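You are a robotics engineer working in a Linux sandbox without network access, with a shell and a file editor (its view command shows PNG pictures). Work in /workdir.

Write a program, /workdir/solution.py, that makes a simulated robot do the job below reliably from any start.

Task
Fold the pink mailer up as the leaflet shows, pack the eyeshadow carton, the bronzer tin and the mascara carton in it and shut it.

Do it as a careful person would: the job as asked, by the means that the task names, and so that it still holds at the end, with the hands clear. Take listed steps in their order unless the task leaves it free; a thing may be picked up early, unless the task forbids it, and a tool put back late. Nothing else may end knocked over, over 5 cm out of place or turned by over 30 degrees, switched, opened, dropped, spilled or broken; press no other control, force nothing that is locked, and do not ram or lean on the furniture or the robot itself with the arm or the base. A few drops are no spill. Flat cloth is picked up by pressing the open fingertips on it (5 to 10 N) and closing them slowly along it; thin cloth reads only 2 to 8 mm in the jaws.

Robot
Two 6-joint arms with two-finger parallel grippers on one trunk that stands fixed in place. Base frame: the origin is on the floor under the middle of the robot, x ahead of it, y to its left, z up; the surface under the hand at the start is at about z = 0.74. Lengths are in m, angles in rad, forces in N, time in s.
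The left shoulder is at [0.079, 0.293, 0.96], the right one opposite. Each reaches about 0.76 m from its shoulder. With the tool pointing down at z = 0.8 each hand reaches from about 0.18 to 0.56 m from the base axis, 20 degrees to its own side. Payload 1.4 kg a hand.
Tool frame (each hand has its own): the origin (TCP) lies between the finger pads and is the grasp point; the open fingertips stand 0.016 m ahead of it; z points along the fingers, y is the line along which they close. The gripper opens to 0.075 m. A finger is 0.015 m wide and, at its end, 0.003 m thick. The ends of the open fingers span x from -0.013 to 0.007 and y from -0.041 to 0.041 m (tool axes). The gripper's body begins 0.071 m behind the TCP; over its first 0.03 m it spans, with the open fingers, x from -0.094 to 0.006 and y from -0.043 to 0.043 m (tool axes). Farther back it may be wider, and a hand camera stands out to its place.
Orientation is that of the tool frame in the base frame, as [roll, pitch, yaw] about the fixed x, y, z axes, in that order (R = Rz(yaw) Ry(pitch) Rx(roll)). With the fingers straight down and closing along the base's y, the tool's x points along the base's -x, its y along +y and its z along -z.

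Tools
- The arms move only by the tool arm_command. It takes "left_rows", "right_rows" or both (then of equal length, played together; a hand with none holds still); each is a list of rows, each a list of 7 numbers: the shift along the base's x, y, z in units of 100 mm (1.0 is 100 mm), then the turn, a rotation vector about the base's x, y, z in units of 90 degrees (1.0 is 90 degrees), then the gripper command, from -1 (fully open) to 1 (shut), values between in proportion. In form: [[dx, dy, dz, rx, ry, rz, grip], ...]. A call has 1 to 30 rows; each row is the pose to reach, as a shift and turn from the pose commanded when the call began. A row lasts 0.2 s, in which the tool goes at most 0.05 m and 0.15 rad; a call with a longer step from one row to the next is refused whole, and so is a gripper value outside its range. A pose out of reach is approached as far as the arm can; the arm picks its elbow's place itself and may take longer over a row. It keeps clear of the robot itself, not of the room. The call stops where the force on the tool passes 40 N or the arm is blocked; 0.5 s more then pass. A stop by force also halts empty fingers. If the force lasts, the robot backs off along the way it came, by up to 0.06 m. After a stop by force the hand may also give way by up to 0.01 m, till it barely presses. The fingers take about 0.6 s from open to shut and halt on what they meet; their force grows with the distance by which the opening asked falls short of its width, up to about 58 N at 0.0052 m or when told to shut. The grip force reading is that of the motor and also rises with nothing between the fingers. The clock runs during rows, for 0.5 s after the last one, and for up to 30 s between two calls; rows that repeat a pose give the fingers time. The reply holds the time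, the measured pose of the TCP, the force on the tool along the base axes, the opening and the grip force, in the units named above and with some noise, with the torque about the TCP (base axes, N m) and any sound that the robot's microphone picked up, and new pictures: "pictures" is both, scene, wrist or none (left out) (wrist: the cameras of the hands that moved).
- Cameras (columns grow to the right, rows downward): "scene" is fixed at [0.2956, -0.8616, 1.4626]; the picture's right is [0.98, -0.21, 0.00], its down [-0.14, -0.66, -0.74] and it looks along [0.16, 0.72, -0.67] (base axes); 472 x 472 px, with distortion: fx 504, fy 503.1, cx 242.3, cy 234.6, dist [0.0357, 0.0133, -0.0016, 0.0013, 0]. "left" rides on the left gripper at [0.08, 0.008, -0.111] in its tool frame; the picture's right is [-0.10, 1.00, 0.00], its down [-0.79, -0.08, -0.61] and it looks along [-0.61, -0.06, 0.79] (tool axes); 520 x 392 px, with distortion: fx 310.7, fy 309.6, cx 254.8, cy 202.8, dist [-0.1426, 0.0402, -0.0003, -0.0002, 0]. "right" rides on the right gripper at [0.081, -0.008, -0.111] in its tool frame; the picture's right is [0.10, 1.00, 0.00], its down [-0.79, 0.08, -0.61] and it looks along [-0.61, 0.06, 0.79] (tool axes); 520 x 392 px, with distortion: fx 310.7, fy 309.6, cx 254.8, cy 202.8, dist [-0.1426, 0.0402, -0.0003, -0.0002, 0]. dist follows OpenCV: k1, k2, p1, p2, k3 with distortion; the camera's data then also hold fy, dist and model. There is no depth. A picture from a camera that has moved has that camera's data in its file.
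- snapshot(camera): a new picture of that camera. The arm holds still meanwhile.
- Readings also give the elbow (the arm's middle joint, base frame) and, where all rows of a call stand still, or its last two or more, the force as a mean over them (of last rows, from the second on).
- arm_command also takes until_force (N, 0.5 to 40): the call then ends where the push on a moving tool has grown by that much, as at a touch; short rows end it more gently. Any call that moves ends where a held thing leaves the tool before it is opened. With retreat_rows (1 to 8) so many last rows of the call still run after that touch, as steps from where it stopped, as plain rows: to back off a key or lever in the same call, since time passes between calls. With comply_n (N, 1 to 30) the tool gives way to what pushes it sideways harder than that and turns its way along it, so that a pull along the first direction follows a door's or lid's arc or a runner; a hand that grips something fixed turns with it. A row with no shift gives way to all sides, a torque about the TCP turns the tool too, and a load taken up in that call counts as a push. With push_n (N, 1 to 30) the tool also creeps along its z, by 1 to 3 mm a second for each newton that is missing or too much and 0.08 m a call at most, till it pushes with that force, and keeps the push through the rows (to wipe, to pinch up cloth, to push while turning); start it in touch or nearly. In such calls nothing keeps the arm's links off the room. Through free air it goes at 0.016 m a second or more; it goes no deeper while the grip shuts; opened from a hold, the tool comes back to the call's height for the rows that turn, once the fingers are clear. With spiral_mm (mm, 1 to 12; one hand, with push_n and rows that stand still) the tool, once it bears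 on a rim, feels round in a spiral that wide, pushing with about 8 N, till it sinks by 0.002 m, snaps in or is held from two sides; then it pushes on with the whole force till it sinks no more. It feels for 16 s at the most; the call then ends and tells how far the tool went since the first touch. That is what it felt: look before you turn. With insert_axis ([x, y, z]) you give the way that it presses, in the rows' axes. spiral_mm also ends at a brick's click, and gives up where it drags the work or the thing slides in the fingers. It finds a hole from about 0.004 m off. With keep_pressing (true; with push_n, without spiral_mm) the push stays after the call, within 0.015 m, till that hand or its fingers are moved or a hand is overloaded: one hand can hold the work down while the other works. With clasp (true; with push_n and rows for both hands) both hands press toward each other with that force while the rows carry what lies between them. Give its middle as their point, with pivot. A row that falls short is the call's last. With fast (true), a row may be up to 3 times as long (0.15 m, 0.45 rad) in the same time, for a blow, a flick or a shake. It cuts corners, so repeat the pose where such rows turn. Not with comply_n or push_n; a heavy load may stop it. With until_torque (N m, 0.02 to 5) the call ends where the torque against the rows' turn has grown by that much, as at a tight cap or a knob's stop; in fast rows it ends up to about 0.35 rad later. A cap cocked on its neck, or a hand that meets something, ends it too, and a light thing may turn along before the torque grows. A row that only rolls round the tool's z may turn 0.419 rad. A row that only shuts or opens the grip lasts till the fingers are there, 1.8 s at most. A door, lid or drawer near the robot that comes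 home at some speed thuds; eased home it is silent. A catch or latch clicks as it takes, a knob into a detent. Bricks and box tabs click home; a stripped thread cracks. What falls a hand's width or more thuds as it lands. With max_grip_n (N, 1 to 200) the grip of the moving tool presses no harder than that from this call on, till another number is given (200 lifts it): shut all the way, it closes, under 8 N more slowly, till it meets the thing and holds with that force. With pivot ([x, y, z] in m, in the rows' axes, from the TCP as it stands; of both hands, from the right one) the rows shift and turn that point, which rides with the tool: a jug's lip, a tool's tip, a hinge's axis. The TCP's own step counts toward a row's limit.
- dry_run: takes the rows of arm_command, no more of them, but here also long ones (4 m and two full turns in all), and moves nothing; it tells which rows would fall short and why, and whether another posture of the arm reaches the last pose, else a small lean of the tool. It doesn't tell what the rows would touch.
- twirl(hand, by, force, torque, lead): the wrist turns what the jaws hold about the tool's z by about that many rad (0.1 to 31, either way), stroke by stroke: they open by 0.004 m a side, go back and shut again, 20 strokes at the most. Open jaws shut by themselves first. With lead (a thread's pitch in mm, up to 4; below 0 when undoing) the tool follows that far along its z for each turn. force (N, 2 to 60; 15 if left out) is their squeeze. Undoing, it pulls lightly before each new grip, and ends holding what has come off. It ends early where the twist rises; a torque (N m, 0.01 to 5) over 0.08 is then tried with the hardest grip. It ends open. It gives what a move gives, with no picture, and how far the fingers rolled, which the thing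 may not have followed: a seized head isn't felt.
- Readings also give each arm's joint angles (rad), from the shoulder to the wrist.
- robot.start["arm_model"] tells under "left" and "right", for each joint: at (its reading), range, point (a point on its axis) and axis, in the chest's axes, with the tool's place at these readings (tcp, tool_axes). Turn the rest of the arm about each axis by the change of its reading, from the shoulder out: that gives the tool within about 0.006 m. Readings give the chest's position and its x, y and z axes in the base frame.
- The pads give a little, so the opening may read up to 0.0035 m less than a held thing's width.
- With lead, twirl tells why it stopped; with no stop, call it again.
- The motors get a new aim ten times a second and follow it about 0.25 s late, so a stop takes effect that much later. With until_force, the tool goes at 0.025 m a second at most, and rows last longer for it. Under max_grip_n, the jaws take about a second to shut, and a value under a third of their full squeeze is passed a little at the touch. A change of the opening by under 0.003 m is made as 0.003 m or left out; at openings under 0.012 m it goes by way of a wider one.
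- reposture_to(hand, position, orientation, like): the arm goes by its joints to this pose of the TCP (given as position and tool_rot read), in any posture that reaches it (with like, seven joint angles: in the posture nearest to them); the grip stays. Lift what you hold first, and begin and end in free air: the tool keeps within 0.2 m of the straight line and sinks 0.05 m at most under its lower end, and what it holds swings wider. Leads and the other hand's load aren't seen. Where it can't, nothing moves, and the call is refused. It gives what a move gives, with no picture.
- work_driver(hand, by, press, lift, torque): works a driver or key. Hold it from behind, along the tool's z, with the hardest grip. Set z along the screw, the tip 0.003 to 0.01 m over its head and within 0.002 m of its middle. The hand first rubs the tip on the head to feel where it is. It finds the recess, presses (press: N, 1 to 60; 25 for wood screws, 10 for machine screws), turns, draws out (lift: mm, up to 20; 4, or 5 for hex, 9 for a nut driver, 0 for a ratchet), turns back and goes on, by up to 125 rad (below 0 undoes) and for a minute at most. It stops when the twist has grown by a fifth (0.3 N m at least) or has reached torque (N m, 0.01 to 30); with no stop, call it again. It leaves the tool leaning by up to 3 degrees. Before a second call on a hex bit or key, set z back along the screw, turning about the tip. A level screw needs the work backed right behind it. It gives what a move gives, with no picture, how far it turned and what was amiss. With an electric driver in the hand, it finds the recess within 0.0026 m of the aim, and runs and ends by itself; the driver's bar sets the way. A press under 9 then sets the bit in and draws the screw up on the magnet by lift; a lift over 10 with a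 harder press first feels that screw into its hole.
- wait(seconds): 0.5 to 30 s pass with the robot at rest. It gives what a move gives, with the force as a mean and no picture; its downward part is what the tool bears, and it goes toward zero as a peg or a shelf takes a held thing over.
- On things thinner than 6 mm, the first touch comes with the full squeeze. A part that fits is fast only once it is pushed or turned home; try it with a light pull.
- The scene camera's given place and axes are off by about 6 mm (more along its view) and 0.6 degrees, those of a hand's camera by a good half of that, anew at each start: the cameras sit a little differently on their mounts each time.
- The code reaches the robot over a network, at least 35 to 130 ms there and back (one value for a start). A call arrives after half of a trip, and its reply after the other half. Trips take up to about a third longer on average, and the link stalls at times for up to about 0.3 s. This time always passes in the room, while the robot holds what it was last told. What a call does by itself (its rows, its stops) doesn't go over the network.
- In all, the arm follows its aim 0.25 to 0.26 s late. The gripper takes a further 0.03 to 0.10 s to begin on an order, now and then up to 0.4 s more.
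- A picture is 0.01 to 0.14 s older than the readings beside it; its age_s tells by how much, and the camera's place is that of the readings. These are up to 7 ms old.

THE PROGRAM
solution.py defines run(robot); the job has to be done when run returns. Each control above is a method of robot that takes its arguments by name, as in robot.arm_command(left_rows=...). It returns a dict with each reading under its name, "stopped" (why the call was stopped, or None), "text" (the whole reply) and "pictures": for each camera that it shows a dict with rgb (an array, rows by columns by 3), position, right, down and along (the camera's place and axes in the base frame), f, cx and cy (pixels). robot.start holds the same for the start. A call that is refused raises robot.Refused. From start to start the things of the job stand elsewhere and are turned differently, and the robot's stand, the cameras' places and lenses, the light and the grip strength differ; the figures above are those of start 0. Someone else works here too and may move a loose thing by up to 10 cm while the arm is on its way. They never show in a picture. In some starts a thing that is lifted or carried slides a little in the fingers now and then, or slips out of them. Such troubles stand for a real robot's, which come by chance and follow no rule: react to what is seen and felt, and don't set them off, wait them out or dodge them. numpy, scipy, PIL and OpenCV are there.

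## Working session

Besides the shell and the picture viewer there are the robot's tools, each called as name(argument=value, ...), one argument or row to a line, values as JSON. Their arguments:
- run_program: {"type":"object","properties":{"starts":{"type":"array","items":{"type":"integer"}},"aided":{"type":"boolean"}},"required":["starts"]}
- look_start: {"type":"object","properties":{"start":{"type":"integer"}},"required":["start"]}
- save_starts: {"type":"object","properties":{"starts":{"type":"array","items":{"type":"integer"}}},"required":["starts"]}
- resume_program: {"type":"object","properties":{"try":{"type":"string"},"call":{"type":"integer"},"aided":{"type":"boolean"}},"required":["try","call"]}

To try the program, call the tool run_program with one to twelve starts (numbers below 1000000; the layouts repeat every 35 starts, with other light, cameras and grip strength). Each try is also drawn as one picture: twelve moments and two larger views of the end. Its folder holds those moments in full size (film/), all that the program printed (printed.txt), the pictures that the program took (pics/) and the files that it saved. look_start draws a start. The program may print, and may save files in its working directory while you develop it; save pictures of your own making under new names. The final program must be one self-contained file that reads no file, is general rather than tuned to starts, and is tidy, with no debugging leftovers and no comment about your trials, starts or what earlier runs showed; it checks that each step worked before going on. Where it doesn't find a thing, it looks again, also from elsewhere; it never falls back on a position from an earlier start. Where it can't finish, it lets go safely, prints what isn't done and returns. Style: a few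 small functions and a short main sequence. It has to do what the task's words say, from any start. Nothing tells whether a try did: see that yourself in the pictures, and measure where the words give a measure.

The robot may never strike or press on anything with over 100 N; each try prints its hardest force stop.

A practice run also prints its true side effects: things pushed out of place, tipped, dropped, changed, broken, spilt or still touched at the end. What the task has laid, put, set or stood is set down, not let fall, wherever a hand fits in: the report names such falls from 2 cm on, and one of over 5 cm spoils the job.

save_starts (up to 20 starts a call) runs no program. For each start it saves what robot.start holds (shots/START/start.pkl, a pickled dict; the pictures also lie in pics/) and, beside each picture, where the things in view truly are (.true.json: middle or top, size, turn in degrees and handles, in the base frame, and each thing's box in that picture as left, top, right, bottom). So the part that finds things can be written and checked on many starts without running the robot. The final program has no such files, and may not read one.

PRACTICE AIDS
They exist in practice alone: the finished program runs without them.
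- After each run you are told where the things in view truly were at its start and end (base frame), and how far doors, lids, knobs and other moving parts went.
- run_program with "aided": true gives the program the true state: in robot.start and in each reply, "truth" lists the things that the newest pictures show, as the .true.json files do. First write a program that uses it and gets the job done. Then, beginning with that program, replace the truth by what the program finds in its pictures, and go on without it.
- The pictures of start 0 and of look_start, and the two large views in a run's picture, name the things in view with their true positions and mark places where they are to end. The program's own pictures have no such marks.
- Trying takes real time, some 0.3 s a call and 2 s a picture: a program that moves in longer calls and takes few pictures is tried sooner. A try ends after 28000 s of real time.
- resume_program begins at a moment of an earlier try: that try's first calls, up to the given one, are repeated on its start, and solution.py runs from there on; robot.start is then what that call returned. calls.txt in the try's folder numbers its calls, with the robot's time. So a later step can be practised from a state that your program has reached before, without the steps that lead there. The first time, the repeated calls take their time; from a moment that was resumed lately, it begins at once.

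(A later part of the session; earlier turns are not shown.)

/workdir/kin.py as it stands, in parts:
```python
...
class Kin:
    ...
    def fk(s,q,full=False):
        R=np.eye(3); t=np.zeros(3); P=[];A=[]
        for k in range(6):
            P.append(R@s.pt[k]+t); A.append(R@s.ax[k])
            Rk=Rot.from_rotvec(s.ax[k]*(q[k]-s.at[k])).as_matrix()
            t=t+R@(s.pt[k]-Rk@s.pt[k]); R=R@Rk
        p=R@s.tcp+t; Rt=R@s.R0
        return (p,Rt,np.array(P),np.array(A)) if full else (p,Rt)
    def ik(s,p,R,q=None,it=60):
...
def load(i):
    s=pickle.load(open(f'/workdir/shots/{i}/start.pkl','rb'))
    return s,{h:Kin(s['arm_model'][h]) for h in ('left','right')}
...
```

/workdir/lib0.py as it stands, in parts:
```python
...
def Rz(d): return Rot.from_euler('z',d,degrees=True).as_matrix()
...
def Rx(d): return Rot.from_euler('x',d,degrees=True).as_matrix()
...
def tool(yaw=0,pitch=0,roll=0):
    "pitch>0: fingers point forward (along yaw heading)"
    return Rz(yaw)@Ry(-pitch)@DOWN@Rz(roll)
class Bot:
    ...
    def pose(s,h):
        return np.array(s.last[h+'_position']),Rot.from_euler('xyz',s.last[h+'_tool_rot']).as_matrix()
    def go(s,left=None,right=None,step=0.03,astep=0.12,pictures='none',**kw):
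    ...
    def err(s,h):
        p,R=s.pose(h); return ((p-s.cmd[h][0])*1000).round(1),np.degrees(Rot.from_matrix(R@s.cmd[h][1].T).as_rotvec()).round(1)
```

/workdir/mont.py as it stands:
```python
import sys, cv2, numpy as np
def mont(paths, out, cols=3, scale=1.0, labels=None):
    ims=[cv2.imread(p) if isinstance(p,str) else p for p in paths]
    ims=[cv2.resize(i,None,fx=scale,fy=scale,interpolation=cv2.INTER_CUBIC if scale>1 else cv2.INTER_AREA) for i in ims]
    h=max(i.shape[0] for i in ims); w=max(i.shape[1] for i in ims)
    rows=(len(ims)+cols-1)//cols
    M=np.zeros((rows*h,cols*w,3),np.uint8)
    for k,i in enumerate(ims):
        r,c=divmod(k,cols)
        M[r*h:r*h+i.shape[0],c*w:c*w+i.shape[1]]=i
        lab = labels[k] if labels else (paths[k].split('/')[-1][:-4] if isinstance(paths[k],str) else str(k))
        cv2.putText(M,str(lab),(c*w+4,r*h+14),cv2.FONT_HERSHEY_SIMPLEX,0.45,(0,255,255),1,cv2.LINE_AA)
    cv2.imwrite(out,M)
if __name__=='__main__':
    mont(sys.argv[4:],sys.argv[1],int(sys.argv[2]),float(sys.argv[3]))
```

View /workdir/tmp/a.png

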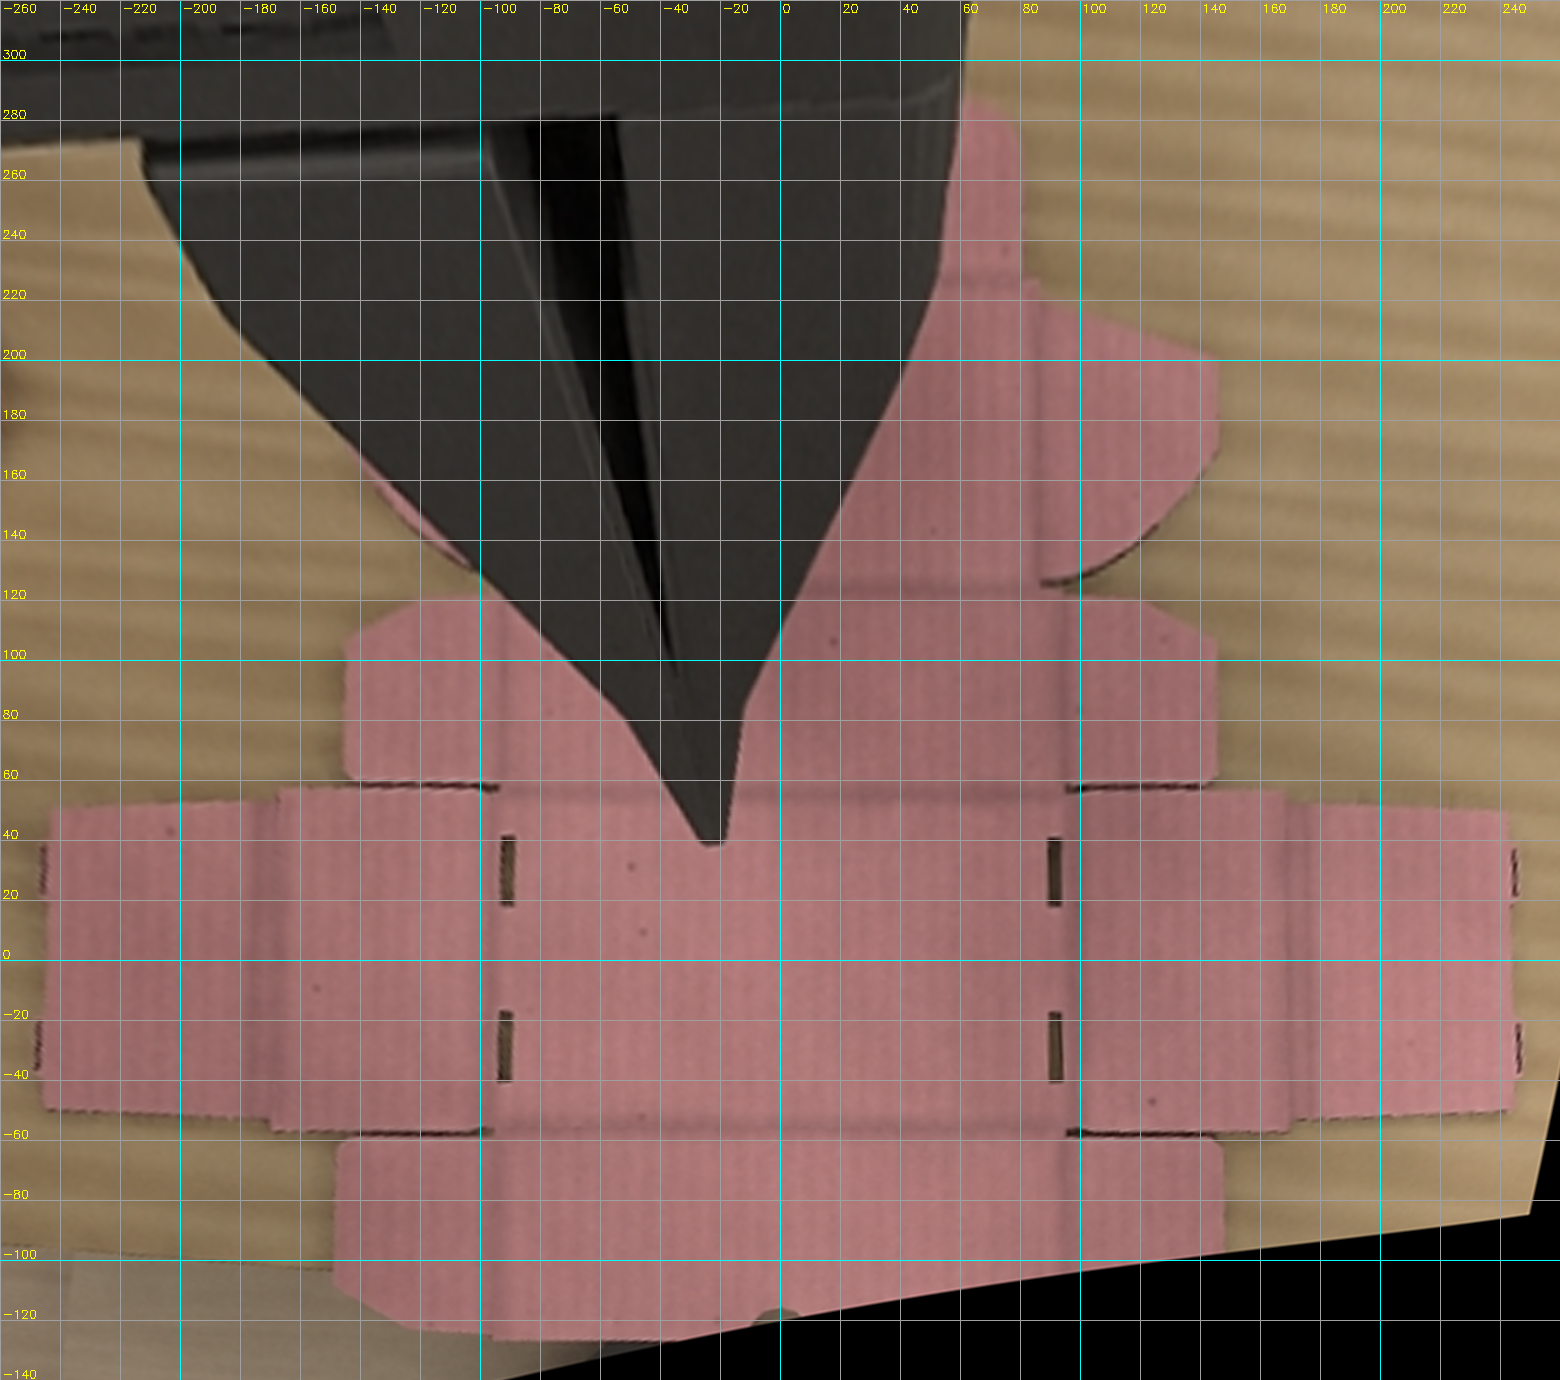

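```bash
cd /workdir
cat >> lib0.py <<'EOF'
def TT(r): return {t['name'].replace('pink mailer ',''):t for t in r['truth']}
def ang(r,tag=''):
    T=TT(r); m=T.get('pink mailer')
    ab=lambda n:''.join(w[0].upper() for w in n.split())
    print(tag,(m['centre'],m['yaw'],m['tilt']) if m else '',' '.join(f"{ab(n)}={t['now']:.0f}" for n,t in sorted(T.items()) if 'now' in t and abs(t['now'])>0.4))
class Frame:
    def __init__(s,c,yaw): s.c=np.array([c[0],c[1],0.74]); s.yaw=yaw; s.R=Rz(yaw)
    def p(s,u,v,z): return s.c+s.R@np.array([u,v,z])/1000
    def inv(s,p): return s.R.T@(p-s.c)*1000
def at(p,R,g,off=(0,0,0.016)):
    return (np.array(p)-R@np.array(off),R,g)
def st(b,h,M,off=(0,0,0.016)):
    p,R=b.pose(h); e=b.err(h)
    return f"{h} tip {M.inv(p+R@np.array(off)).round(1)} err {e[0]} {e[1]} F {b.last[h+'_force']} w {b.last[h+'_width']}"
EOF
cat > exp.py <<'EOF'
def run(robot):
    b=Bot(robot); m=TT(robot.start)['pink mailer']; M=Frame(m['centre'],m['yaw'])
    H=M.yaw+90
    RL=tool(H-20,0)
    b.go(left=at(M.p(-50,0,40),RL,1),right=at(M.p(270,0,100),tool(H,0),-1))
    for z in (20,10,5,0,-5,-10,-15):
        b.go(left=at(M.p(-50,0,z),RL,1)); print(z,st(b,'left',M))
    off=(0,-0.0375,0.016)
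    for al in (0,30,55):
        R=tool(H,0)@Rx(-al)
        if (R@np.array([0,-1,0]))[2]>0: R=tool(H,0)@Rx(al)
        b.go(right=[at(M.p(265,0,40),R,-1,off),at(M.p(265,0,10),R,-1,off)]); print(st(b,'right',M,off))
        b.go(right=at(M.p(265,0,-5),R,-1,off)); print(st(b,'right',M,off))
        for u,z in ((250,-5),(240,-5),(230,-5),(228,5),(226,15),(222,30)):
            r=b.go(right=at(M.p(u,0,z),R,-1,off),step=0.005,pictures='wrist' if z in (30,) or u==230 else 'none'); print(al,u,z,st(b,'right',M,off)); ang(r)
        r=b.go(right=at(M.p(265,0,40),R,-1,off)); ang(r,'released')
EOF
cat lib0.py exp.py > solution.py
```

```text
(no output)
```

run_program(
  starts=[19],
  aided=true,
)

```text
start 19: the program ran to its end; ended at 39 s after 35 calls; force stops 0; side effects: gift is still touched; picture: runs/004_start19/film.png
truly, at the start (base frame, m): pink mailer middle [0.379, -0.035, 0.741], turned -87.0 degrees; eyeshadow carton middle [0.289, 0.272, 0.748], turned 73.0 degrees; pink mailer inside top [0.383, -0.035, 0.743], turned -87.0 degrees; bronzer tin middle [0.4, 0.297, 0.748], turned -75.0 degrees; mascara carton middle [0.331, -0.357, 0.749], turned -54.0 degrees; pink mailer right front ear middle [0.295, -0.16, 0.741], turned to -0.0 degrees (shut 90.0, open 0.0); pink mailer left front ear middle [0.283, 0.08, 0.741], turned to -0.0 degrees (shut 90.0, open 0.0); pink mailer left wall top middle [0.37, 0.137, 0.741], turned to 0.0 degrees (shut 90.0, open 0.0); pink mailer left outer wall middle [0.372, 0.099, 0.741], turned to -0.0 degrees (shut 90.0, open 0.0); pink mailer left inner wall middle [0.368, 0.176, 0.741], turned to 0.0 degrees (shut 90.0, open 0.0); pink mailer right outer wall middle [0.386, -0.169, 0.741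], turned to -0.0 degrees (shut 90.0, open 0.0); pink mailer front wall middle [0.288, -0.04, 0.741], turned to 0.0 degrees (shut 90.0, open 0.0); pink mailer right wall top middle [0.388, -0.208, 0.741], turned to 0.0 degrees (shut 90.0, open 0.0); pink mailer right inner wall middle [0.39, -0.246, 0.741], turned to 0.0 degrees (shut 90.0, open 0.0); pink mailer left back ear middle [0.464, 0.089, 0.741], turned to 0.0 degrees (shut 90.0, open 0.0); pink mailer right back ear middle [0.476, -0.15, 0.741], turned to 0.0 degrees (shut 90.0, open 0.0)
truly, at the end (base frame, m): pink mailer middle [0.38, -0.033, 0.741], turned -87.0 degrees; eyeshadow carton middle [0.289, 0.272, 0.748], turned 73.0 degrees; pink mailer inside top [0.384, -0.032, 0.743], turned -87.0 degrees; bronzer tin middle [0.4, 0.297, 0.748], turned -75.0 degrees; pink mailer left outer wall middle [0.372, 0.101, 0.742], turned to 0.0 degrees (shut 90.0, open 0.0); pink mailer right inner wall middle [0.391, -0.243, 0.742], turned to 0.2 degrees (shut 90.0, open 0.0); pink mailer back wall middle [0.472, -0.028, 0.741], turned to 0.0 degrees (shut 90.0, open 0.0); pink mailer left back ear middle [0.464, 0.092, 0.742], turned to 0.0 degrees (shut 90.0, open 0.0); pink mailer left wall top middle [0.37, 0.14, 0.742], turned to 0.0 degrees (shut 90.0, open 0.0); pink mailer right wall top middle [0.389, -0.205, 0.742], turned to 0.3 degrees (shut 90.0, open 0.0); pink mailer front wall middle [0.288, -0.038, 0.742], turned to 0.0 degrees (shut 90.0, open 0.0); pink mailer left front ear middle [0.283, 0.082, 0.742], turned to 0.0 degrees (shut 90.0, open 0.0); pink mailer right outer wall middle [0.387, -0.166, 0.742], turned to 0.0 degrees (shut 90.0, open 0.0); pink mailer left inner wall middle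 [0.368, 0.178, 0.742], turned to -0.0 degrees (shut 90.0, open 0.0); pink mailer right back ear middle [0.477, -0.148, 0.742], turned to 0.0 degrees (shut 90.0, open 0.0); pink mailer left lid wing middle [0.555, 0.09, 0.742], turned to 0.0 degrees (shut 90.0, open 0.0)
truly, parts that move: pink mailer right front ear turns from 90 (shut) to 0 (open) degrees: -0 at the start, -0 to -0 on the way, 0 at the end; pink mailer left front ear turns from 90 (shut) to 0 (open) degrees: -0 at the start, -0 to -0 on the way, 0 at the end; pink mailer left wall top turns from 90 (shut) to 0 (open) degrees: 0 at the start, 0 to 0 on the way, 0 at the end; pink mailer left outer wall turns from 90 (shut) to 0 (open) degrees: -0 at the start, -0 to -0 on the way, 0 at the end; pink mailer left inner wall turns from 90 (shut) to 0 (open) degrees: 0 at the start, 0 to 0 on the way, -0 at the end; pink mailer right outer wall turns from 90 (shut) to 0 (open) degrees: -0 at the start, -0 to 6.1 on the way, 0 at the end; pink mailer front wall turns from 90 (shut) to 0 (open) degrees: 0 at the start, 0 to 0 on the way, 0 at the end; pink mailer right wall top turns from 90 (shut) to 0 (open) degrees: 0 at the start, 0 to 4.9 on the way, 0.3 at the end
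.8 -4.5 -7. ] [-0.7  0.9 -0.1] F [-0.5, -0.5, -2.3] w 0.075
 ([0.379, -0.035, 0.741], -87.0, 0) 
released ([0.379, -0.035, 0.741], -87.0, 0) 
right tip [265.3   0.9  14. ] err [0.8 0.1 3.7] [-0.6 -0.1  0.1] F [-2.2, 0.8, 1.1] w 0.075
right tip [ 2.667e+02  2.100e+00 -1.000e-01] err [ 2.  -1.2  4.6] [-0.6 -0.2  0.1] F [-2.4, 1.5, 2.6] w 0.075
30 250 -5 right tip [ 2.634e+02  3.200e+00 -1.000e-01] err [  4.1 -12.5   4.3] [-1.3 -0.3 -0.8] F [3.7, -5.5, 3.6] w 0.075
 ([0.379, -0.035, 0.741], -87.0, 0) 
30 240 -5 right tip [261.3   3.6  -0.3] err [  4.9 -19.4   3.4] [-3.  -0.4 -0.9] F [2.2, -7.2, 5.2] w 0.075
 ([0.379, -0.035, 0.741], -87.0, 0) 
30 230 -5 right tip [251.8   5.6   0. ] err [  6.6 -19.5   3.4] [-3.6 -0.7 -0.7] F [3.1, -6.6, 4.0] w 0.075
 ([0.379, -0.035, 0.741], -87.0, 0) 
30 228 5 right tip [243.2   4.9   1. ] err [  5.3 -13.4  -5.2] [-2.8 -0.7 -0.1] F [3.2, -4.5, -1.3] w 0.075
 ([0.379, -0.035, 0.741], -87.0, 0) 
30 226 15 right tip [242.4   4.4   9. ] err [  4.9 -14.6  -7.2] [-2.8 -0.8 -0.1] F [4.6, -4.4, -2.4] w 0.075
 ([0.379, -0.034, 0.741], -87.0, 0) RIW=1 ROW=2 RWT=1
30 222 30 right tip [225.5  -0.   25.3] err [ 0.3 -3.  -5. ] [-0.8  0.2  0.1] F [2.0, -1.0, -1.9] w 0.075
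 ([0.379, -0.033, 0.741], -87.0, 0) RIW=1 RWT=1
released ([0.379, -0.033, 0.741], -87.0, 0) RIW=1 RWT=1
right tip [264.2  -2.5  13.6] err [-2.3  1.   3.5] [-0.6  0.4  0.4] F [-3.4, 2.5, 1.5] w 0.075
right tip [264.7  -3.6  -1.3] err [-3.1  0.4  3.6] [-0.5  0.7  0.3] F [-4.4, 3.0, 3.2] w 0.075
55 250 -5 right tip [261.2  -2.6  -0.9] err [ -1.1 -10.6   4. ] [-0.9  1.  -0.8] F [3.7, -5.9, 2.9] w 0.075
 ([0.379, -0.033, 0.741], -87.0, 0) RIW=1 RWT=1
55 240 -5 right tip [252.8   1.6  -0.6] err [  2.5 -11.8   4.2] [-1.2  0.1 -0.9] F [4.0, -7.4, 2.2] w 0.075
 ([0.379, -0.033, 0.741], -87.0, 0) RIW=1 RWT=1
55 230 -5 right tip [245.3   4.4  -0.8] err [  5.1 -14.2   4. ] [-1.3 -0.3 -1.1] F [4.1, -6.4, 3.8] w 0.075
 ([0.379, -0.033, 0.741], -87.0, 0) RIW=1 RWT=1
55 228 5 right tip [238.9   3.    0.4] err [  3.3 -10.   -4.8] [-1.1 -0.5 -0.5] F [3.8, -4.2, -1.4] w 0.075
 ([0.379, -0.033, 0.741], -87.0, 0) RIW=1 ROW=1 RWT=1
55 226 15 right tip [237.8   3.6   6.9] err [  3.5 -10.4  -8.4] [-1.7 -1.  -0.1] F [3.3, -5.6, -2.4] w 0.075
 ([0.38, -0.033, 0.741], -87.0, 0) RIW=2 ROW=3 RWT=2
55 222 30 right tip [235.2   4.1  21.5] err [  3.9 -11.6  -8.8] [-2.  -1.3 -0.1] F [3.2, -5.3, -1.9] w 0.075
 ([0.38, -0.033, 0.741], -87.0, 0) RIW=4 ROW=6 RWT=5
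released ([0.38, -0.033, 0.741], -87.0, 0)
```

```bash
cd /workdir; head -22 runs/004_start19/printed.txt | cut -c1-200; python3 mont.py tmp/a.png 3 1 runs/004_start19/pics/0[1-9]*_right.png runs/004_start19/film/{05,08,10}*
```

```text
20 left tip [-48.2   5.3  27.5] err [ 5.1 -1.3  7.5] [-0.5 -1.   0.3] F [0.0, -0.4, 2.1] w 0.0
10 left tip [-48.7   4.   17.4] err [ 3.8 -1.   7.4] [-0.4 -0.9  0.3] F [1.0, 0.3, 1.2] w 0.0
5 left tip [-48.3   4.7  12.1] err [ 4.5 -1.3  7.1] [-0.4 -0.9  0.3] F [1.1, -0.2, 1.5] w 0.0
0 left tip [-48.6   3.9   7.3] err [ 3.7 -1.1  7.3] [-0.4 -0.9  0.3] F [-0.7, 0.3, 0.9] w 0.0
-5 left tip [-48.6   3.9   4.3] err [ 3.7 -1.1  9.3] [-0.4 -0.9  0.3] F [-0.4, 1.6, 3.1] w 0.0
-10 left tip [-48.6   3.9   3.9] err [ 3.7 -1.1 13.9] [-0.4 -0.9  0.3] F [0.3, 1.1, 5.1] w 0.0
-15 left tip [-48.4   4.1   3.2] err [ 3.9 -1.2 18.2] [-0.4 -0.9  0.3] F [-0.9, 2.0, 6.6] w 0.0
right tip [267.    3.8  17. ] err [ 3.8 -1.8  7.1] [ 0.1 -0.7 -0.1] F [-1.0, -1.1, 2.3] w 0.075
right tip [267.    2.4   1.5] err [ 2.5 -1.9  6.6] [ 0.1 -0.4 -0.1] F [0.2, -1.1, 1.9] w 0.075
0 250 -5 right tip [264.4   2.2   4.3] err [  3.  -13.8   8. ] [-1.9 -0.5 -0.2] F [-1.5, -3.6, 4.4] w 0.0747
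 ([0.379, -0.035, 0.741], -87.0, 0) 
0 240 -5 right tip [243.    4.9   2.5] err [ 4.6 -2.7  7.2] [-0.4 -1.1  0.2] F [-0.3, -1.3, 4.8] w 0.075
 ([0.379, -0.035, 0.741], -87.0, 0) 
0 230 -5 right tip [241.3   4.1   3.2] err [  4.6 -10.8   7.4] [-1.1 -1.  -0.4] F [-1.7, -3.7, 4.7] w 0.0747
 ([0.379, -0.035, 0.741], -87.0, 0) 
0 228 5 right tip [230.8   0.4   4.3] err [ 0.4 -2.7 -0.9] [-0.4 -0.3  0. ] F [-2.1, -1.1, 0.5] w 0.075
 ([0.379, -0.035, 0.741], -87.0, 0) 
0 226 15 right tip [230.2  -5.6   7.4] err [-5.1 -4.3 -8. ] [-0.7  1.1  0. ] F [-0.3, -0.8, -2.2] w 0.075
 ([0.379, -0.035, 0.741], -87.0, 0) 
0 222 30 right tip [226.4  -5.3  23.4] err [-4.8 -4.5 -7. ] [-0.7  0.9 -0.1] F [-0.5, -0.5, -2.3] w 0.075
 ([0.379, -0.035, 0.741], -87.0, 0) 
released ([0.379, -0.035, 0.741], -87.0, 0) 
```

View /workdir/tmp/a.png

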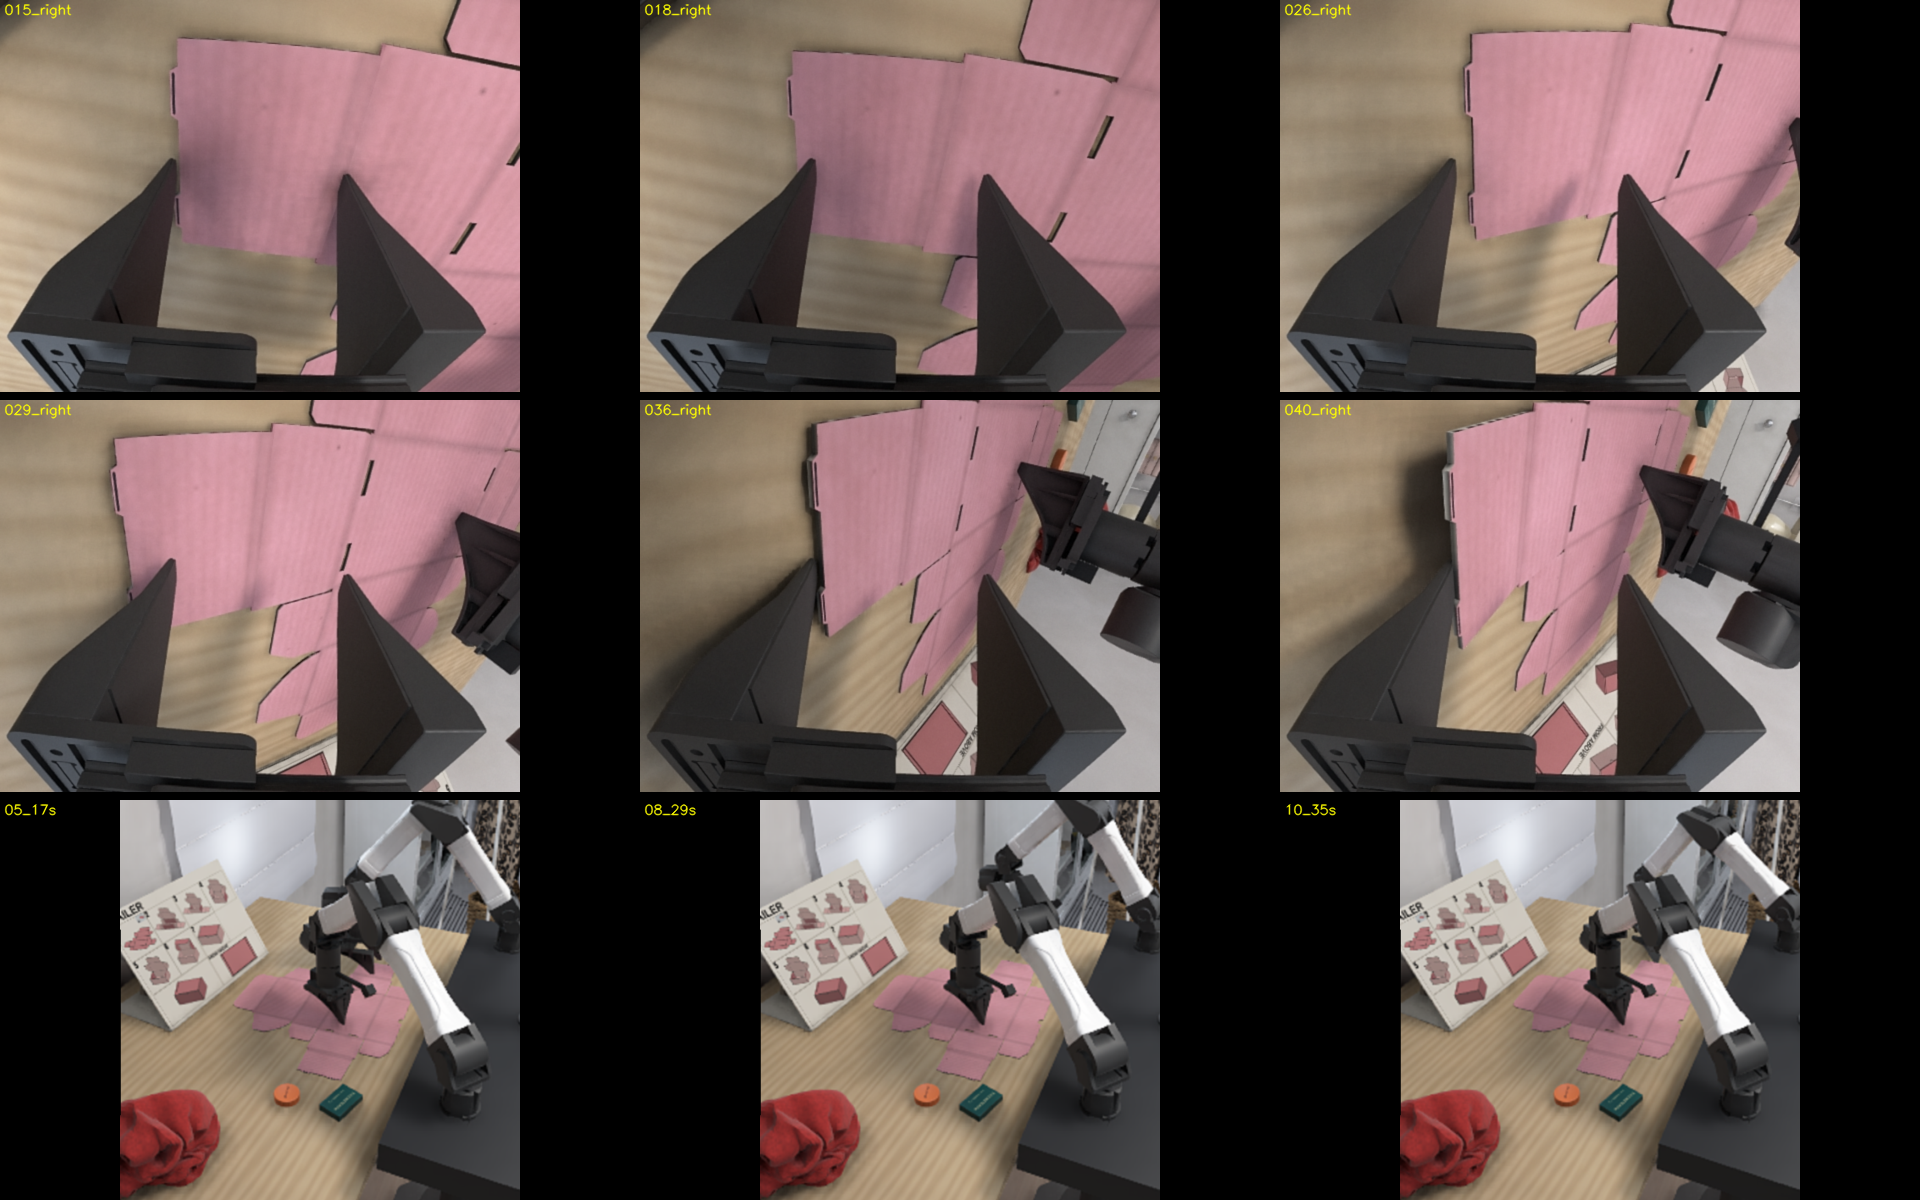

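```bash
cd /workdir; cat > exp.py <<'EOF'
def run(robot):
    b=Bot(robot); rng=np.random.default_rng(1); log=[]
    b.go(left=([0.35,0.22,0.88],tool(0,10),1),right=([0.35,-0.22,0.88],tool(0,10),1))
    base={h:b.cmd[h] for h in ('left','right')}
    for k in range(60):
        a={}
        for h in base:
            if k%3==2:
                a[h]=(b.cmd[h][0]+rng.normal(0,0.004,3),b.cmd[h][1],1)
            else:
                a[h]=(base[h][0]+rng.uniform(-1,1,3)*[0.09,0.08,0.06],Rot.from_rotvec(rng.uniform(-.35,.35,3)).as_matrix()@tool(0,25),1)
        r=b.go(**a)
        e={h:(b.cmd[h],r[h+'_joint angles'],b.pose(h),r[h+'_force']) for h in base}
        if k%10==0:
            r=robot.wait(seconds=1); b.last=r
            e['later']={h:r[h+'_joint angles'] for h in base}
        e['t']=r['text']
        log.append(e)
    pickle.dump((robot.start['arm_model'],log),open('log.pkl','wb'))
EOF
cat lib0.py exp.py > solution.py
```

```text
(no output)
```

run_program(
  starts=[19,4],
)

```text
start 19: the program ran to its end; ended at 91 s after 67 calls; force stops 0; side effects: none; picture: runs/005_start19/film.png
truly, at the start (base frame, m): pink mailer middle [0.379, -0.035, 0.741], turned -87.0 degrees; eyeshadow carton middle [0.289, 0.272, 0.748], turned 73.0 degrees; pink mailer inside top [0.383, -0.035, 0.743], turned -87.0 degrees; bronzer tin middle [0.4, 0.297, 0.748], turned -75.0 degrees; mascara carton middle [0.331, -0.357, 0.749], turned -54.0 degrees; pink mailer right front ear middle [0.295, -0.16, 0.741], turned to -0.0 degrees (shut 90.0, open 0.0); pink mailer left front ear middle [0.283, 0.08, 0.741], turned to -0.0 degrees (shut 90.0, open 0.0); pink mailer left wall top middle [0.37, 0.137, 0.741], turned to 0.0 degrees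 (shut 90.0, open 0.0); pink mailer left outer wall middle [0.372, 0.099, 0.741], turned to -0.0 degrees (shut 90.0, open 0.0); pink mailer left inner wall middle [0.368, 0.176, 0.741], turned to 0.0 degrees (shut 90.0, open 0.0); pink mailer right outer wall middle [0.386, -0.169, 0.741], turned to -0.0 degrees (shut 90.0, open 0.0); pink mailer front wall middle [0.288, -0.04, 0.741], turned to 0.0 degrees (shut 90.0, open 0.0); pink mailer right wall top middle [0.388, -0.208, 0.741], turned to 0.0 degrees (shut 90.0, open 0.0); pink mailer right inner wall middle [0.39, -0.246, 0.741], turned to 0.0 degrees (shut 90.0, open 0.0); pink mailer left back ear middle [0.464, 0.089, 0.741], turned to 0.0 degrees (shut 90.0, open 0.0); pink mailer right back ear middle [0.476, -0.15, 0.741], turned to 0.0 degrees (shut 90.0, open 0.0)
truly, at the end (base frame, m): pink mailer middle [0.379, -0.035, 0.741], turned -87.0 degrees; eyeshadow carton middle [0.289, 0.272, 0.748], turned 73.0 degrees; pink mailer inside top [0.383, -0.035, 0.743], turned -87.0 degrees; bronzer tin middle [0.4, 0.297, 0.748], turned -75.0 degrees; pink mailer right front ear middle [0.295, -0.16, 0.741], turned to -0.0 degrees (shut 90.0, open 0.0); pink mailer right outer wall middle [0.386, -0.169, 0.741], turned to -0.0 degrees (shut 90.0, open 0.0); pink mailer front wall middle [0.288, -0.04, 0.741], turned to 0.0 degrees (shut 90.0, open 0.0); pink mailer right wall top middle [0.388, -0.208, 0.741], turned to 0.0 degrees (shut 90.0, open 0.0); pink mailer right inner wall middle [0.39, -0.246, 0.741], turned to 0.0 degrees (shut 90.0, open 0.0); pink mailer right back ear middle [0.476, -0.15, 0.741], turned to 0.0 degrees (shut 90.0, open 0.0); pink mailer back wall middle [0.471, -0.03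, 0.741], turned to -0.0 degrees (shut 90.0, open 0.0); pink mailer left inner wall middle [0.368, 0.176, 0.741], turned to 0.0 degrees (shut 90.0, open 0.0); pink mailer left wall top middle [0.37, 0.137, 0.741], turned to 0.0 degrees (shut 90.0, open 0.0); pink mailer left front ear middle [0.283, 0.08, 0.741], turned to -0.0 degrees (shut 90.0, open 0.0); pink mailer left back ear middle [0.464, 0.089, 0.741], turned to 0.0 degrees (shut 90.0, open 0.0); pink mailer left outer wall middle [0.372, 0.099, 0.741], turned to -0.0 degrees (shut 90.0, open 0.0)
truly, parts that move: pink mailer right front ear turns from 90 (shut) to 0 (open) degrees: -0 at the start, -0 to -0 on the way, -0 at the end; pink mailer left front ear turns from 90 (shut) to 0 (open) degrees: -0 at the start, -0 to -0 on the way, -0 at the end; pink mailer left wall top turns from 90 (shut) to 0 (open) degrees: 0 at the start, 0 to 0 on the way, 0 at the end; pink mailer left outer wall turns from 90 (shut) to 0 (open) degrees: -0 at the start, -0 to -0 on the way, -0 at the end; pink mailer left inner wall turns from 90 (shut) to 0 (open) degrees: 0 at the start, 0 to 0 on the way, 0 at the end; pink mailer right outer wall turns from 90 (shut) to 0 (open) degrees: -0 at the start, -0 to -0 on the way, -0 at the end; pink mailer front wall turns from 90 (shut) to 0 (open) degrees: 0 at the start, 0 to 0 on the way, 0 at the end; pink mailer right wall top turns from 90 (shut) to 0 (open) degrees: 0 at the start, 0 to 0 on the way, 0 at the end

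start 4: the program ran to its end; ended at 98 s after 67 calls; force stops 0; side effects: none; picture: runs/005_start4/film.png
truly, at the start (base frame, m): pink mailer middle [0.365, 0.172, 0.741], turned -123.0 degrees; eyeshadow carton middle [0.357, 0.506, 0.748], turned 74.0 degrees; pink mailer inside top [0.368, 0.169, 0.743], turned -123.0 degrees; bronzer tin middle [0.507, 0.459, 0.748], turned 153.0 degrees; mascara carton middle [0.415, -0.259, 0.749], turned 117.0 degrees; pink mailer right inner wall middle [0.25, -0.006, 0.741], turned to 0.0 degrees (shut 90.0, open 0.0); pink mailer right wall top middle [0.271, 0.026, 0.741], turned to 0.0 degrees (shut 90.0, open 0.0); pink mailer right outer wall middle [0.292, 0.059, 0.741], turned to -0.0 degrees (shut 90.0, open 0.0); pink mailer right back ear middle [0.376, 0.021, 0.741], turned to 0.0 degrees (shut 90.0, open 0.0); pink mailer left front ear middle [0.353, 0.322, 0.741], turned to -0.0 degrees (shut 90.0, open 0.0); pink mailer right front ear middle [0.223, 0.12, 0.741], turned to -0.0 degrees (shut 90.0, open 0.0); pink mailer front wall middle [0.287, 0.221, 0.741], turned to 0.0 degrees (shut 90.0, open 0.0); pink mailer left outer wall middle [0.437, 0.284, 0.741], turned to -0.0 degrees (shut 90.0, open 0.0); pink mailer left wall top middle [0.458, 0.317, 0.741], turned to 0.0 degrees (shut 90.0, open 0.0); pink mailer right lid wing middle [0.456, -0.022, 0.741], turned to 0.0 degrees (shut 90.0, open 0.0); pink mailer left inner wall middle [0.479, 0.349, 0.741], turned to 0.0 degrees (shut 90.0, open 0.0)
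truly, at the end (base frame, m): pink mailer middle [0.365, 0.172, 0.741], turned -123.0 degrees; eyeshadow carton middle [0.357, 0.506, 0.748], turned 74.0 degrees; pink mailer inside top [0.368, 0.169, 0.743], turned -123.0 degrees; bronzer tin middle [0.507, 0.459, 0.748], turned 153.0 degrees; mascara carton middle [0.415, -0.259, 0.749], turned 117.0 degrees; pink mailer right inner wall middle [0.25, -0.006, 0.741], turned to 0.0 degrees (shut 90.0, open 0.0); pink mailer right back ear middle [0.376, 0.021, 0.741], turned to 0.0 degrees (shut 90.0, open 0.0); pink mailer left outer wall middle [0.437, 0.284, 0.741], turned to -0.0 degrees (shut 90.0, open 0.0); pink mailer right wall top middle [0.271, 0.026, 0.741], turned to 0.0 degrees (shut 90.0, open 0.0); pink mailer right lid wing middle [0.456, -0.022, 0.741], turned to 0.0 degrees (shut 90.0, open 0.0); pink mailer left back ear middle [0.506, 0.224, 0.741], turned to 0.0 degrees (shut 90.0, open 0.0); pink mailer left wall top middle [0.458, 0.317, 0.741], turned to 0.0 degrees (shut 90.0, open 0.0); pink mailer left inner wall middle [0.479, 0.349, 0.741], turned to 0.0 degrees (shut 90.0, open 0.0); pink mailer right outer wall middle [0.292, 0.059, 0.741], turned to -0.0 degrees (shut 90.0, open 0.0); pink mailer left front ear middle [0.353, 0.322, 0.741], turned to -0.0 degrees (shut 90.0, open 0.0); pink mailer back wall middle [0.442, 0.122, 0.741], turned to -0.0 degrees (shut 90.0, open 0.0)
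truly, parts that move: pink mailer right inner wall turns from 90 (shut) to 0 (open) degrees: 0 at the start, 0 to 0 on the way, 0 at the end; pink mailer right wall top turns from 90 (shut) to 0 (open) degrees: 0 at the start, 0 to 0 on the way, 0 at the end; pink mailer right outer wall turns from 90 (shut) to 0 (open) degrees: -0 at the start, -0 to -0 on the way, -0 at the end; pink mailer right back ear turns from 90 (shut) to 0 (open) degrees: 0 at the start, 0 to 0 on the way, 0 at the end; pink mailer left front ear turns from 90 (shut) to 0 (open) degrees: -0 at the start, -0 to -0 on the way, -0 at the end; pink mailer right front ear turns from 90 (shut) to 0 (open) degrees: -0 at the start, -0 to -0 on the way, -0 at the end; pink mailer front wall turns from 90 (shut) to 0 (open) degrees: 0 at the start, 0 to 0 on the way, 0 at the end; pink mailer left outer wall turns from 90 (shut) to 0 (open) degrees: -0 at the start, -0 to -0 on the way, -0 at the end
```

```bash
cd /workdir; cat > sysid.py <<'EOF'
import pickle,numpy as np,sys
from kin import *
import matplotlib; matplotlib.use('Agg'); import matplotlib.pyplot as plt
fig,ax=plt.subplots(4,6,figsize=(18,10))
row=0
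for f in ('runs/005_start19','runs/005_start4'):
    am,log=pickle.load(open(f+'/log.pkl','rb'))
    for h in ('left','right'):
        k=Kin(am[h]); Q=[];C=[];E=[]
        for e in log:
            (p,R),q,(pm,Rm),F=e[h]; q=np.array(q)[[0,1,3,4,5,6]]
            pf,Rf=k.fk(q); E.append(np.r_[(pf-pm)*1000,np.degrees(Rot.from_matrix(Rf@Rm.T).as_rotvec())])
            qc,er=k.ik(p,R,q); Q.append(q); C.append(qc)
            if 'later' in e and row==0: print((np.array(e['later'][h])[[0,1,3,4,5,6]]-q).round(3))
        Q=np.array(Q);C=np.array(C); print(h,'fk err',np.mean(E,0).round(2),np.std(E,0).round(2))
        for j in range(6):
            ax[row,j].plot(C[1:,j]-Q[:-1,j],(C-Q)[1:,j],'.'); ax[row,j].grid(); ax[row,j].set_ylim(-.03,.03)
        row+=1
    print([l for e in log for l in e['t'].split('\n') if 'reach' in l or 'clear' in l][:3])
plt.tight_layout(); plt.savefig('tmp/a.png',dpi=80)
EOF
python3 sysid.py
```

```text
Traceback (most recent call last):
  File "/workdir/sysid.py", line 3, in <module>
    import matplotlib; matplotlib.use('Agg'); import matplotlib.pyplot as plt
    ^^^^^^^^^^^^^^^^^
ModuleNotFoundError: No module named 'matplotlib'
```

View /workdir/tmp/a.png

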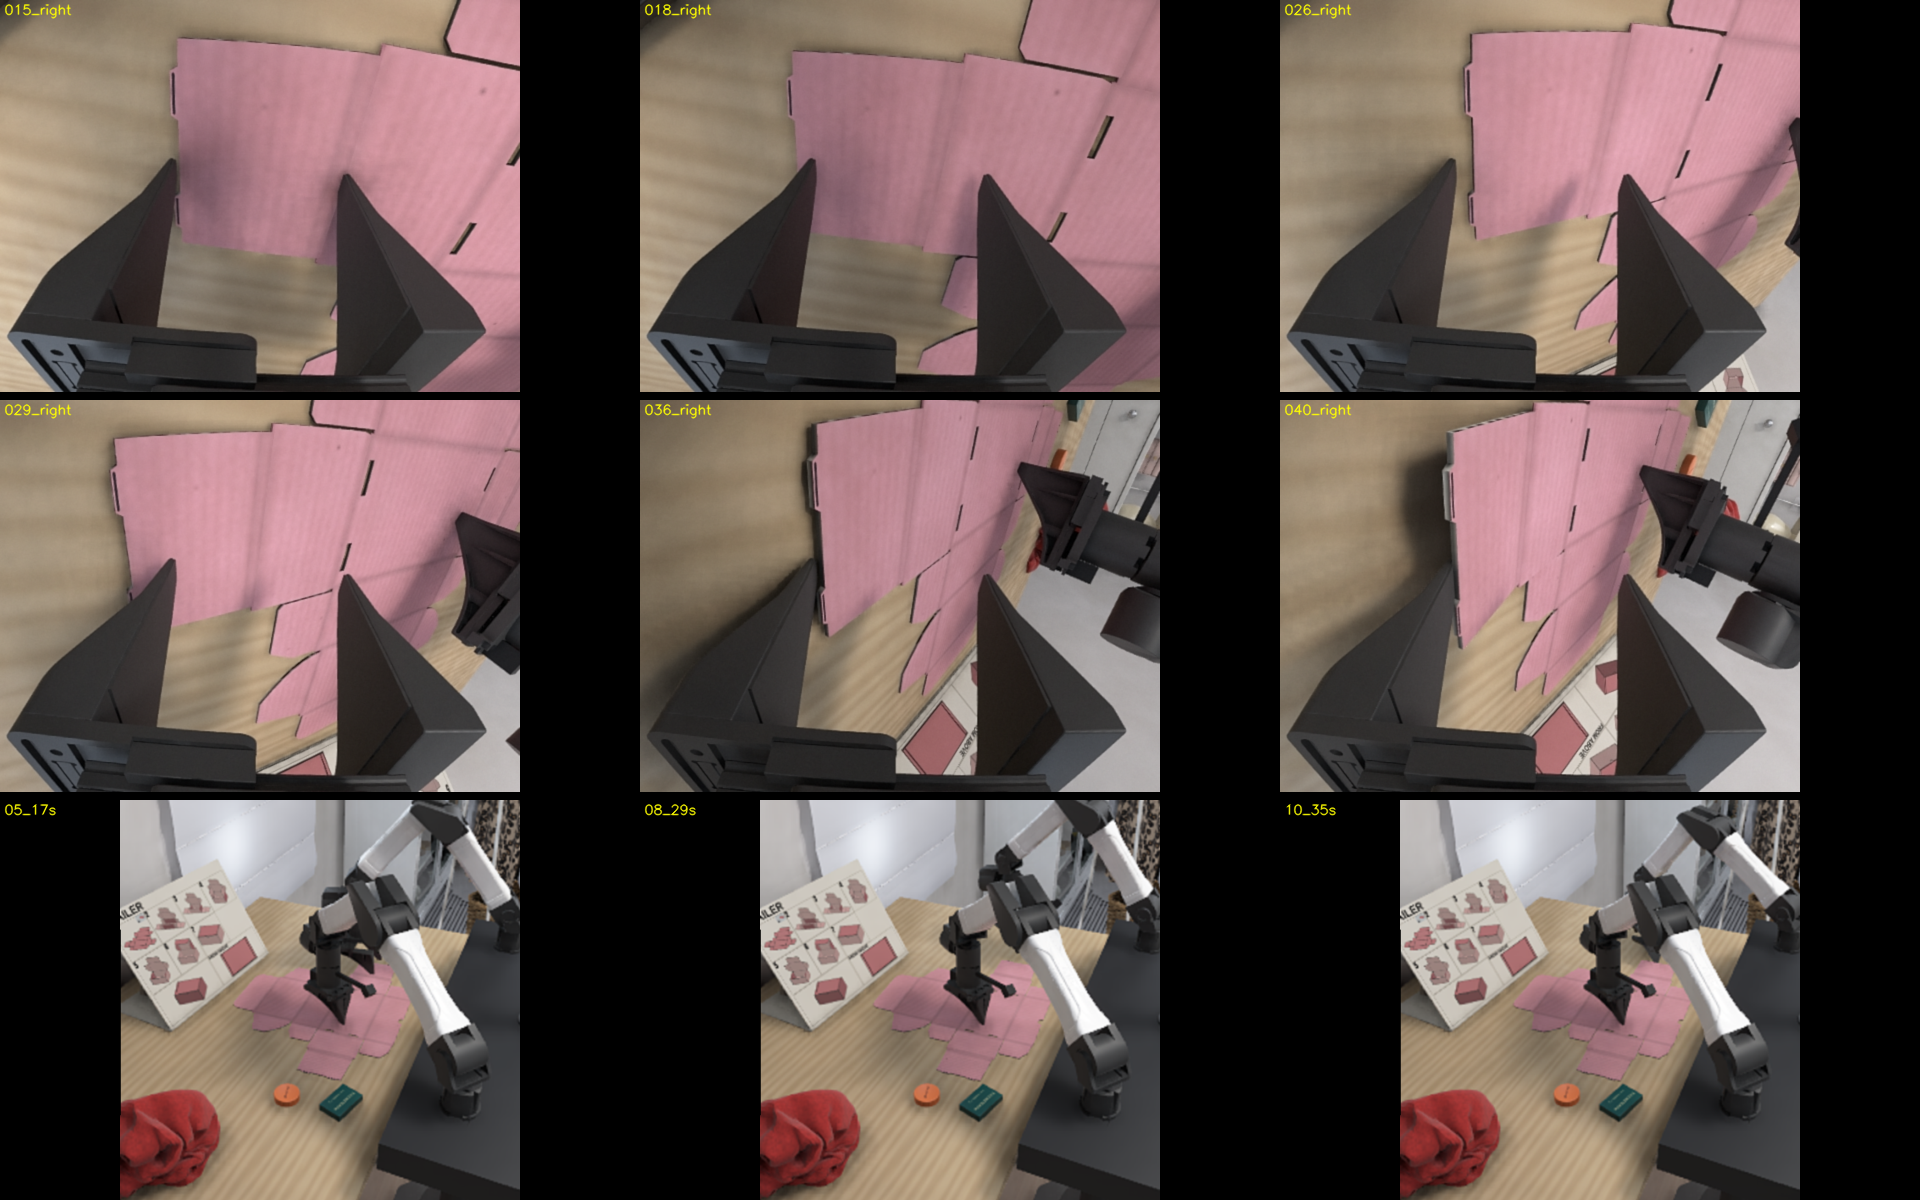

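```bash
cd /workdir; cat > sysid.py <<'EOF'
import pickle,numpy as np,sys,cv2
from kin import *
img=np.full((4*200,6*220,3),255,np.uint8)
row=0
for f in ('runs/005_start19','runs/005_start4'):
    am,log=pickle.load(open(f+'/log.pkl','rb'))
    for h in ('left','right'):
        k=Kin(am[h]); Q=[];C=[];E=[]
        for e in log:
            (p,R),q,(pm,Rm),F=e[h]; q=np.array(q)[[0,1,3,4,5,6]]
            pf,Rf=k.fk(q); E.append(np.r_[(pf-pm)*1000,np.degrees(Rot.from_matrix(Rf@Rm.T).as_rotvec())])
            qc,er=k.ik(p,R,q); Q.append(q); C.append(qc)
            if 'later' in e and row==0: print((np.array(e['later'][h])[[0,1,3,4,5,6]]-q).round(3))
        Q=np.array(Q);C=np.array(C); print(h,'fk err',np.mean(E,0).round(2),np.std(E,0).round(2))
        for j in range(6):
            x0,y0=j*220+110,row*200+100
            for d in (-.02,-.01,0,.01,.02): cv2.line(img,(x0-100,int(y0-d*3500)),(x0+100,int(y0-d*3500)),(200,200,200) if d else (0,0,0))
            cv2.line(img,(x0,y0-90),(x0,y0+90),(0,0,0))
            X=C[1:,j]-Q[:-1,j];Y=(C-Q)[1:,j]
            for x,y in zip(X,Y): cv2.circle(img,(int(x0+np.sign(x)*np.sqrt(abs(x))*130),int(y0-y*3500)),2,(255,0,0),-1)
            print(j,np.median(Y[X>.04]).round(4),np.median(Y[X<-.04]).round(4),end=' | ')
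        print(); row+=1
    print([l for e in log for l in e['t'].split('\n') if 'reach' in l or 'clear' in l][:3])
cv2.imwrite('tmp/a.png',img)
EOF
python3 sysid.py
```

```text
[ 0.001  0.     0.002 -0.005  0.001  0.   ]
[ 0.     0.    -0.002  0.006  0.     0.   ]
[ 0.     0.002 -0.002  0.     0.     0.   ]
[0. 0. 0. 0. 0. 0.]
[0. 0. 0. 0. 0. 0.]
[0. 0. 0. 0. 0. 0.]
left fk err [ 0.05  0.07  0.01 -0.01  0.    0.02] [0.29 0.24 0.28 0.05 0.07 0.05]
0 0.0835 0.0591 | 1 -0.0598 -0.0885 | 2 0.0673 0.0509 | 3 0.0075 -0.0354 | 4 0.0839 0.0624 | 5 0.0388 -0.0169 | 
right fk err [ 0.04  0.04  0.1  -0.   -0.01  0.  ] [0.24 0.25 0.27 0.05 0.06 0.06]
0 0.0043 -0.1003 | 1 0.0081 -0.2301 | 2 0.252 -0.008 | 3 0.0028 -0.1881 | 4 0.006 -0.0601 | 5 0.005 -0.0107 | 
["left hand out of reach, approached as far as the arm can: row 5 (row 5: the arm would meet the robot's body; short by 0.011 m and 0.07 rad)", "right hand out of reach, approached as far as the arm can: row 5 (row 5: the arm would meet the robot's body; short by 0.016 m and 0.087 rad)"]
left fk err [ 0.02 -0.01 -0.1  -0.    0.    0.  ] [0.23 0.22 0.26 0.05 0.06 0.06]
0 0.0782 0.0557 | 1 -0.0616 -0.0908 | 2 0.0652 0.0551 | 3 0.0033 -0.0298 | 4 0.0787 0.0584 | 5 0.0365 -0.028 | 
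right fk err [-0.04  0.03  0.1   0.   -0.    0.01] [0.27 0.24 0.23 0.06 0.06 0.06]
0 0.0013 -0.1077 | 1 0.0123 -0.2497 | 2 0.2823 -0.0142 | 3 0.0077 -0.19 | 4 0.0084 -0.0622 | 5 0.0047 -0.0185 | 
["left hand out of reach, approached as far as the arm can: row 5 (row 5: the arm would meet the robot's body; short by 0.011 m and 0.07 rad)", "right hand out of reach, approached as far as the arm can: row 5 (row 5: the arm would meet the robot's body; short by 0.019 m and 0.087 rad)", "right hand out of reach, approached as far as the arm can: row 1 (row 1: the arm would meet the robot's body; short by 0.003 m and 0.0 rad)"]
```

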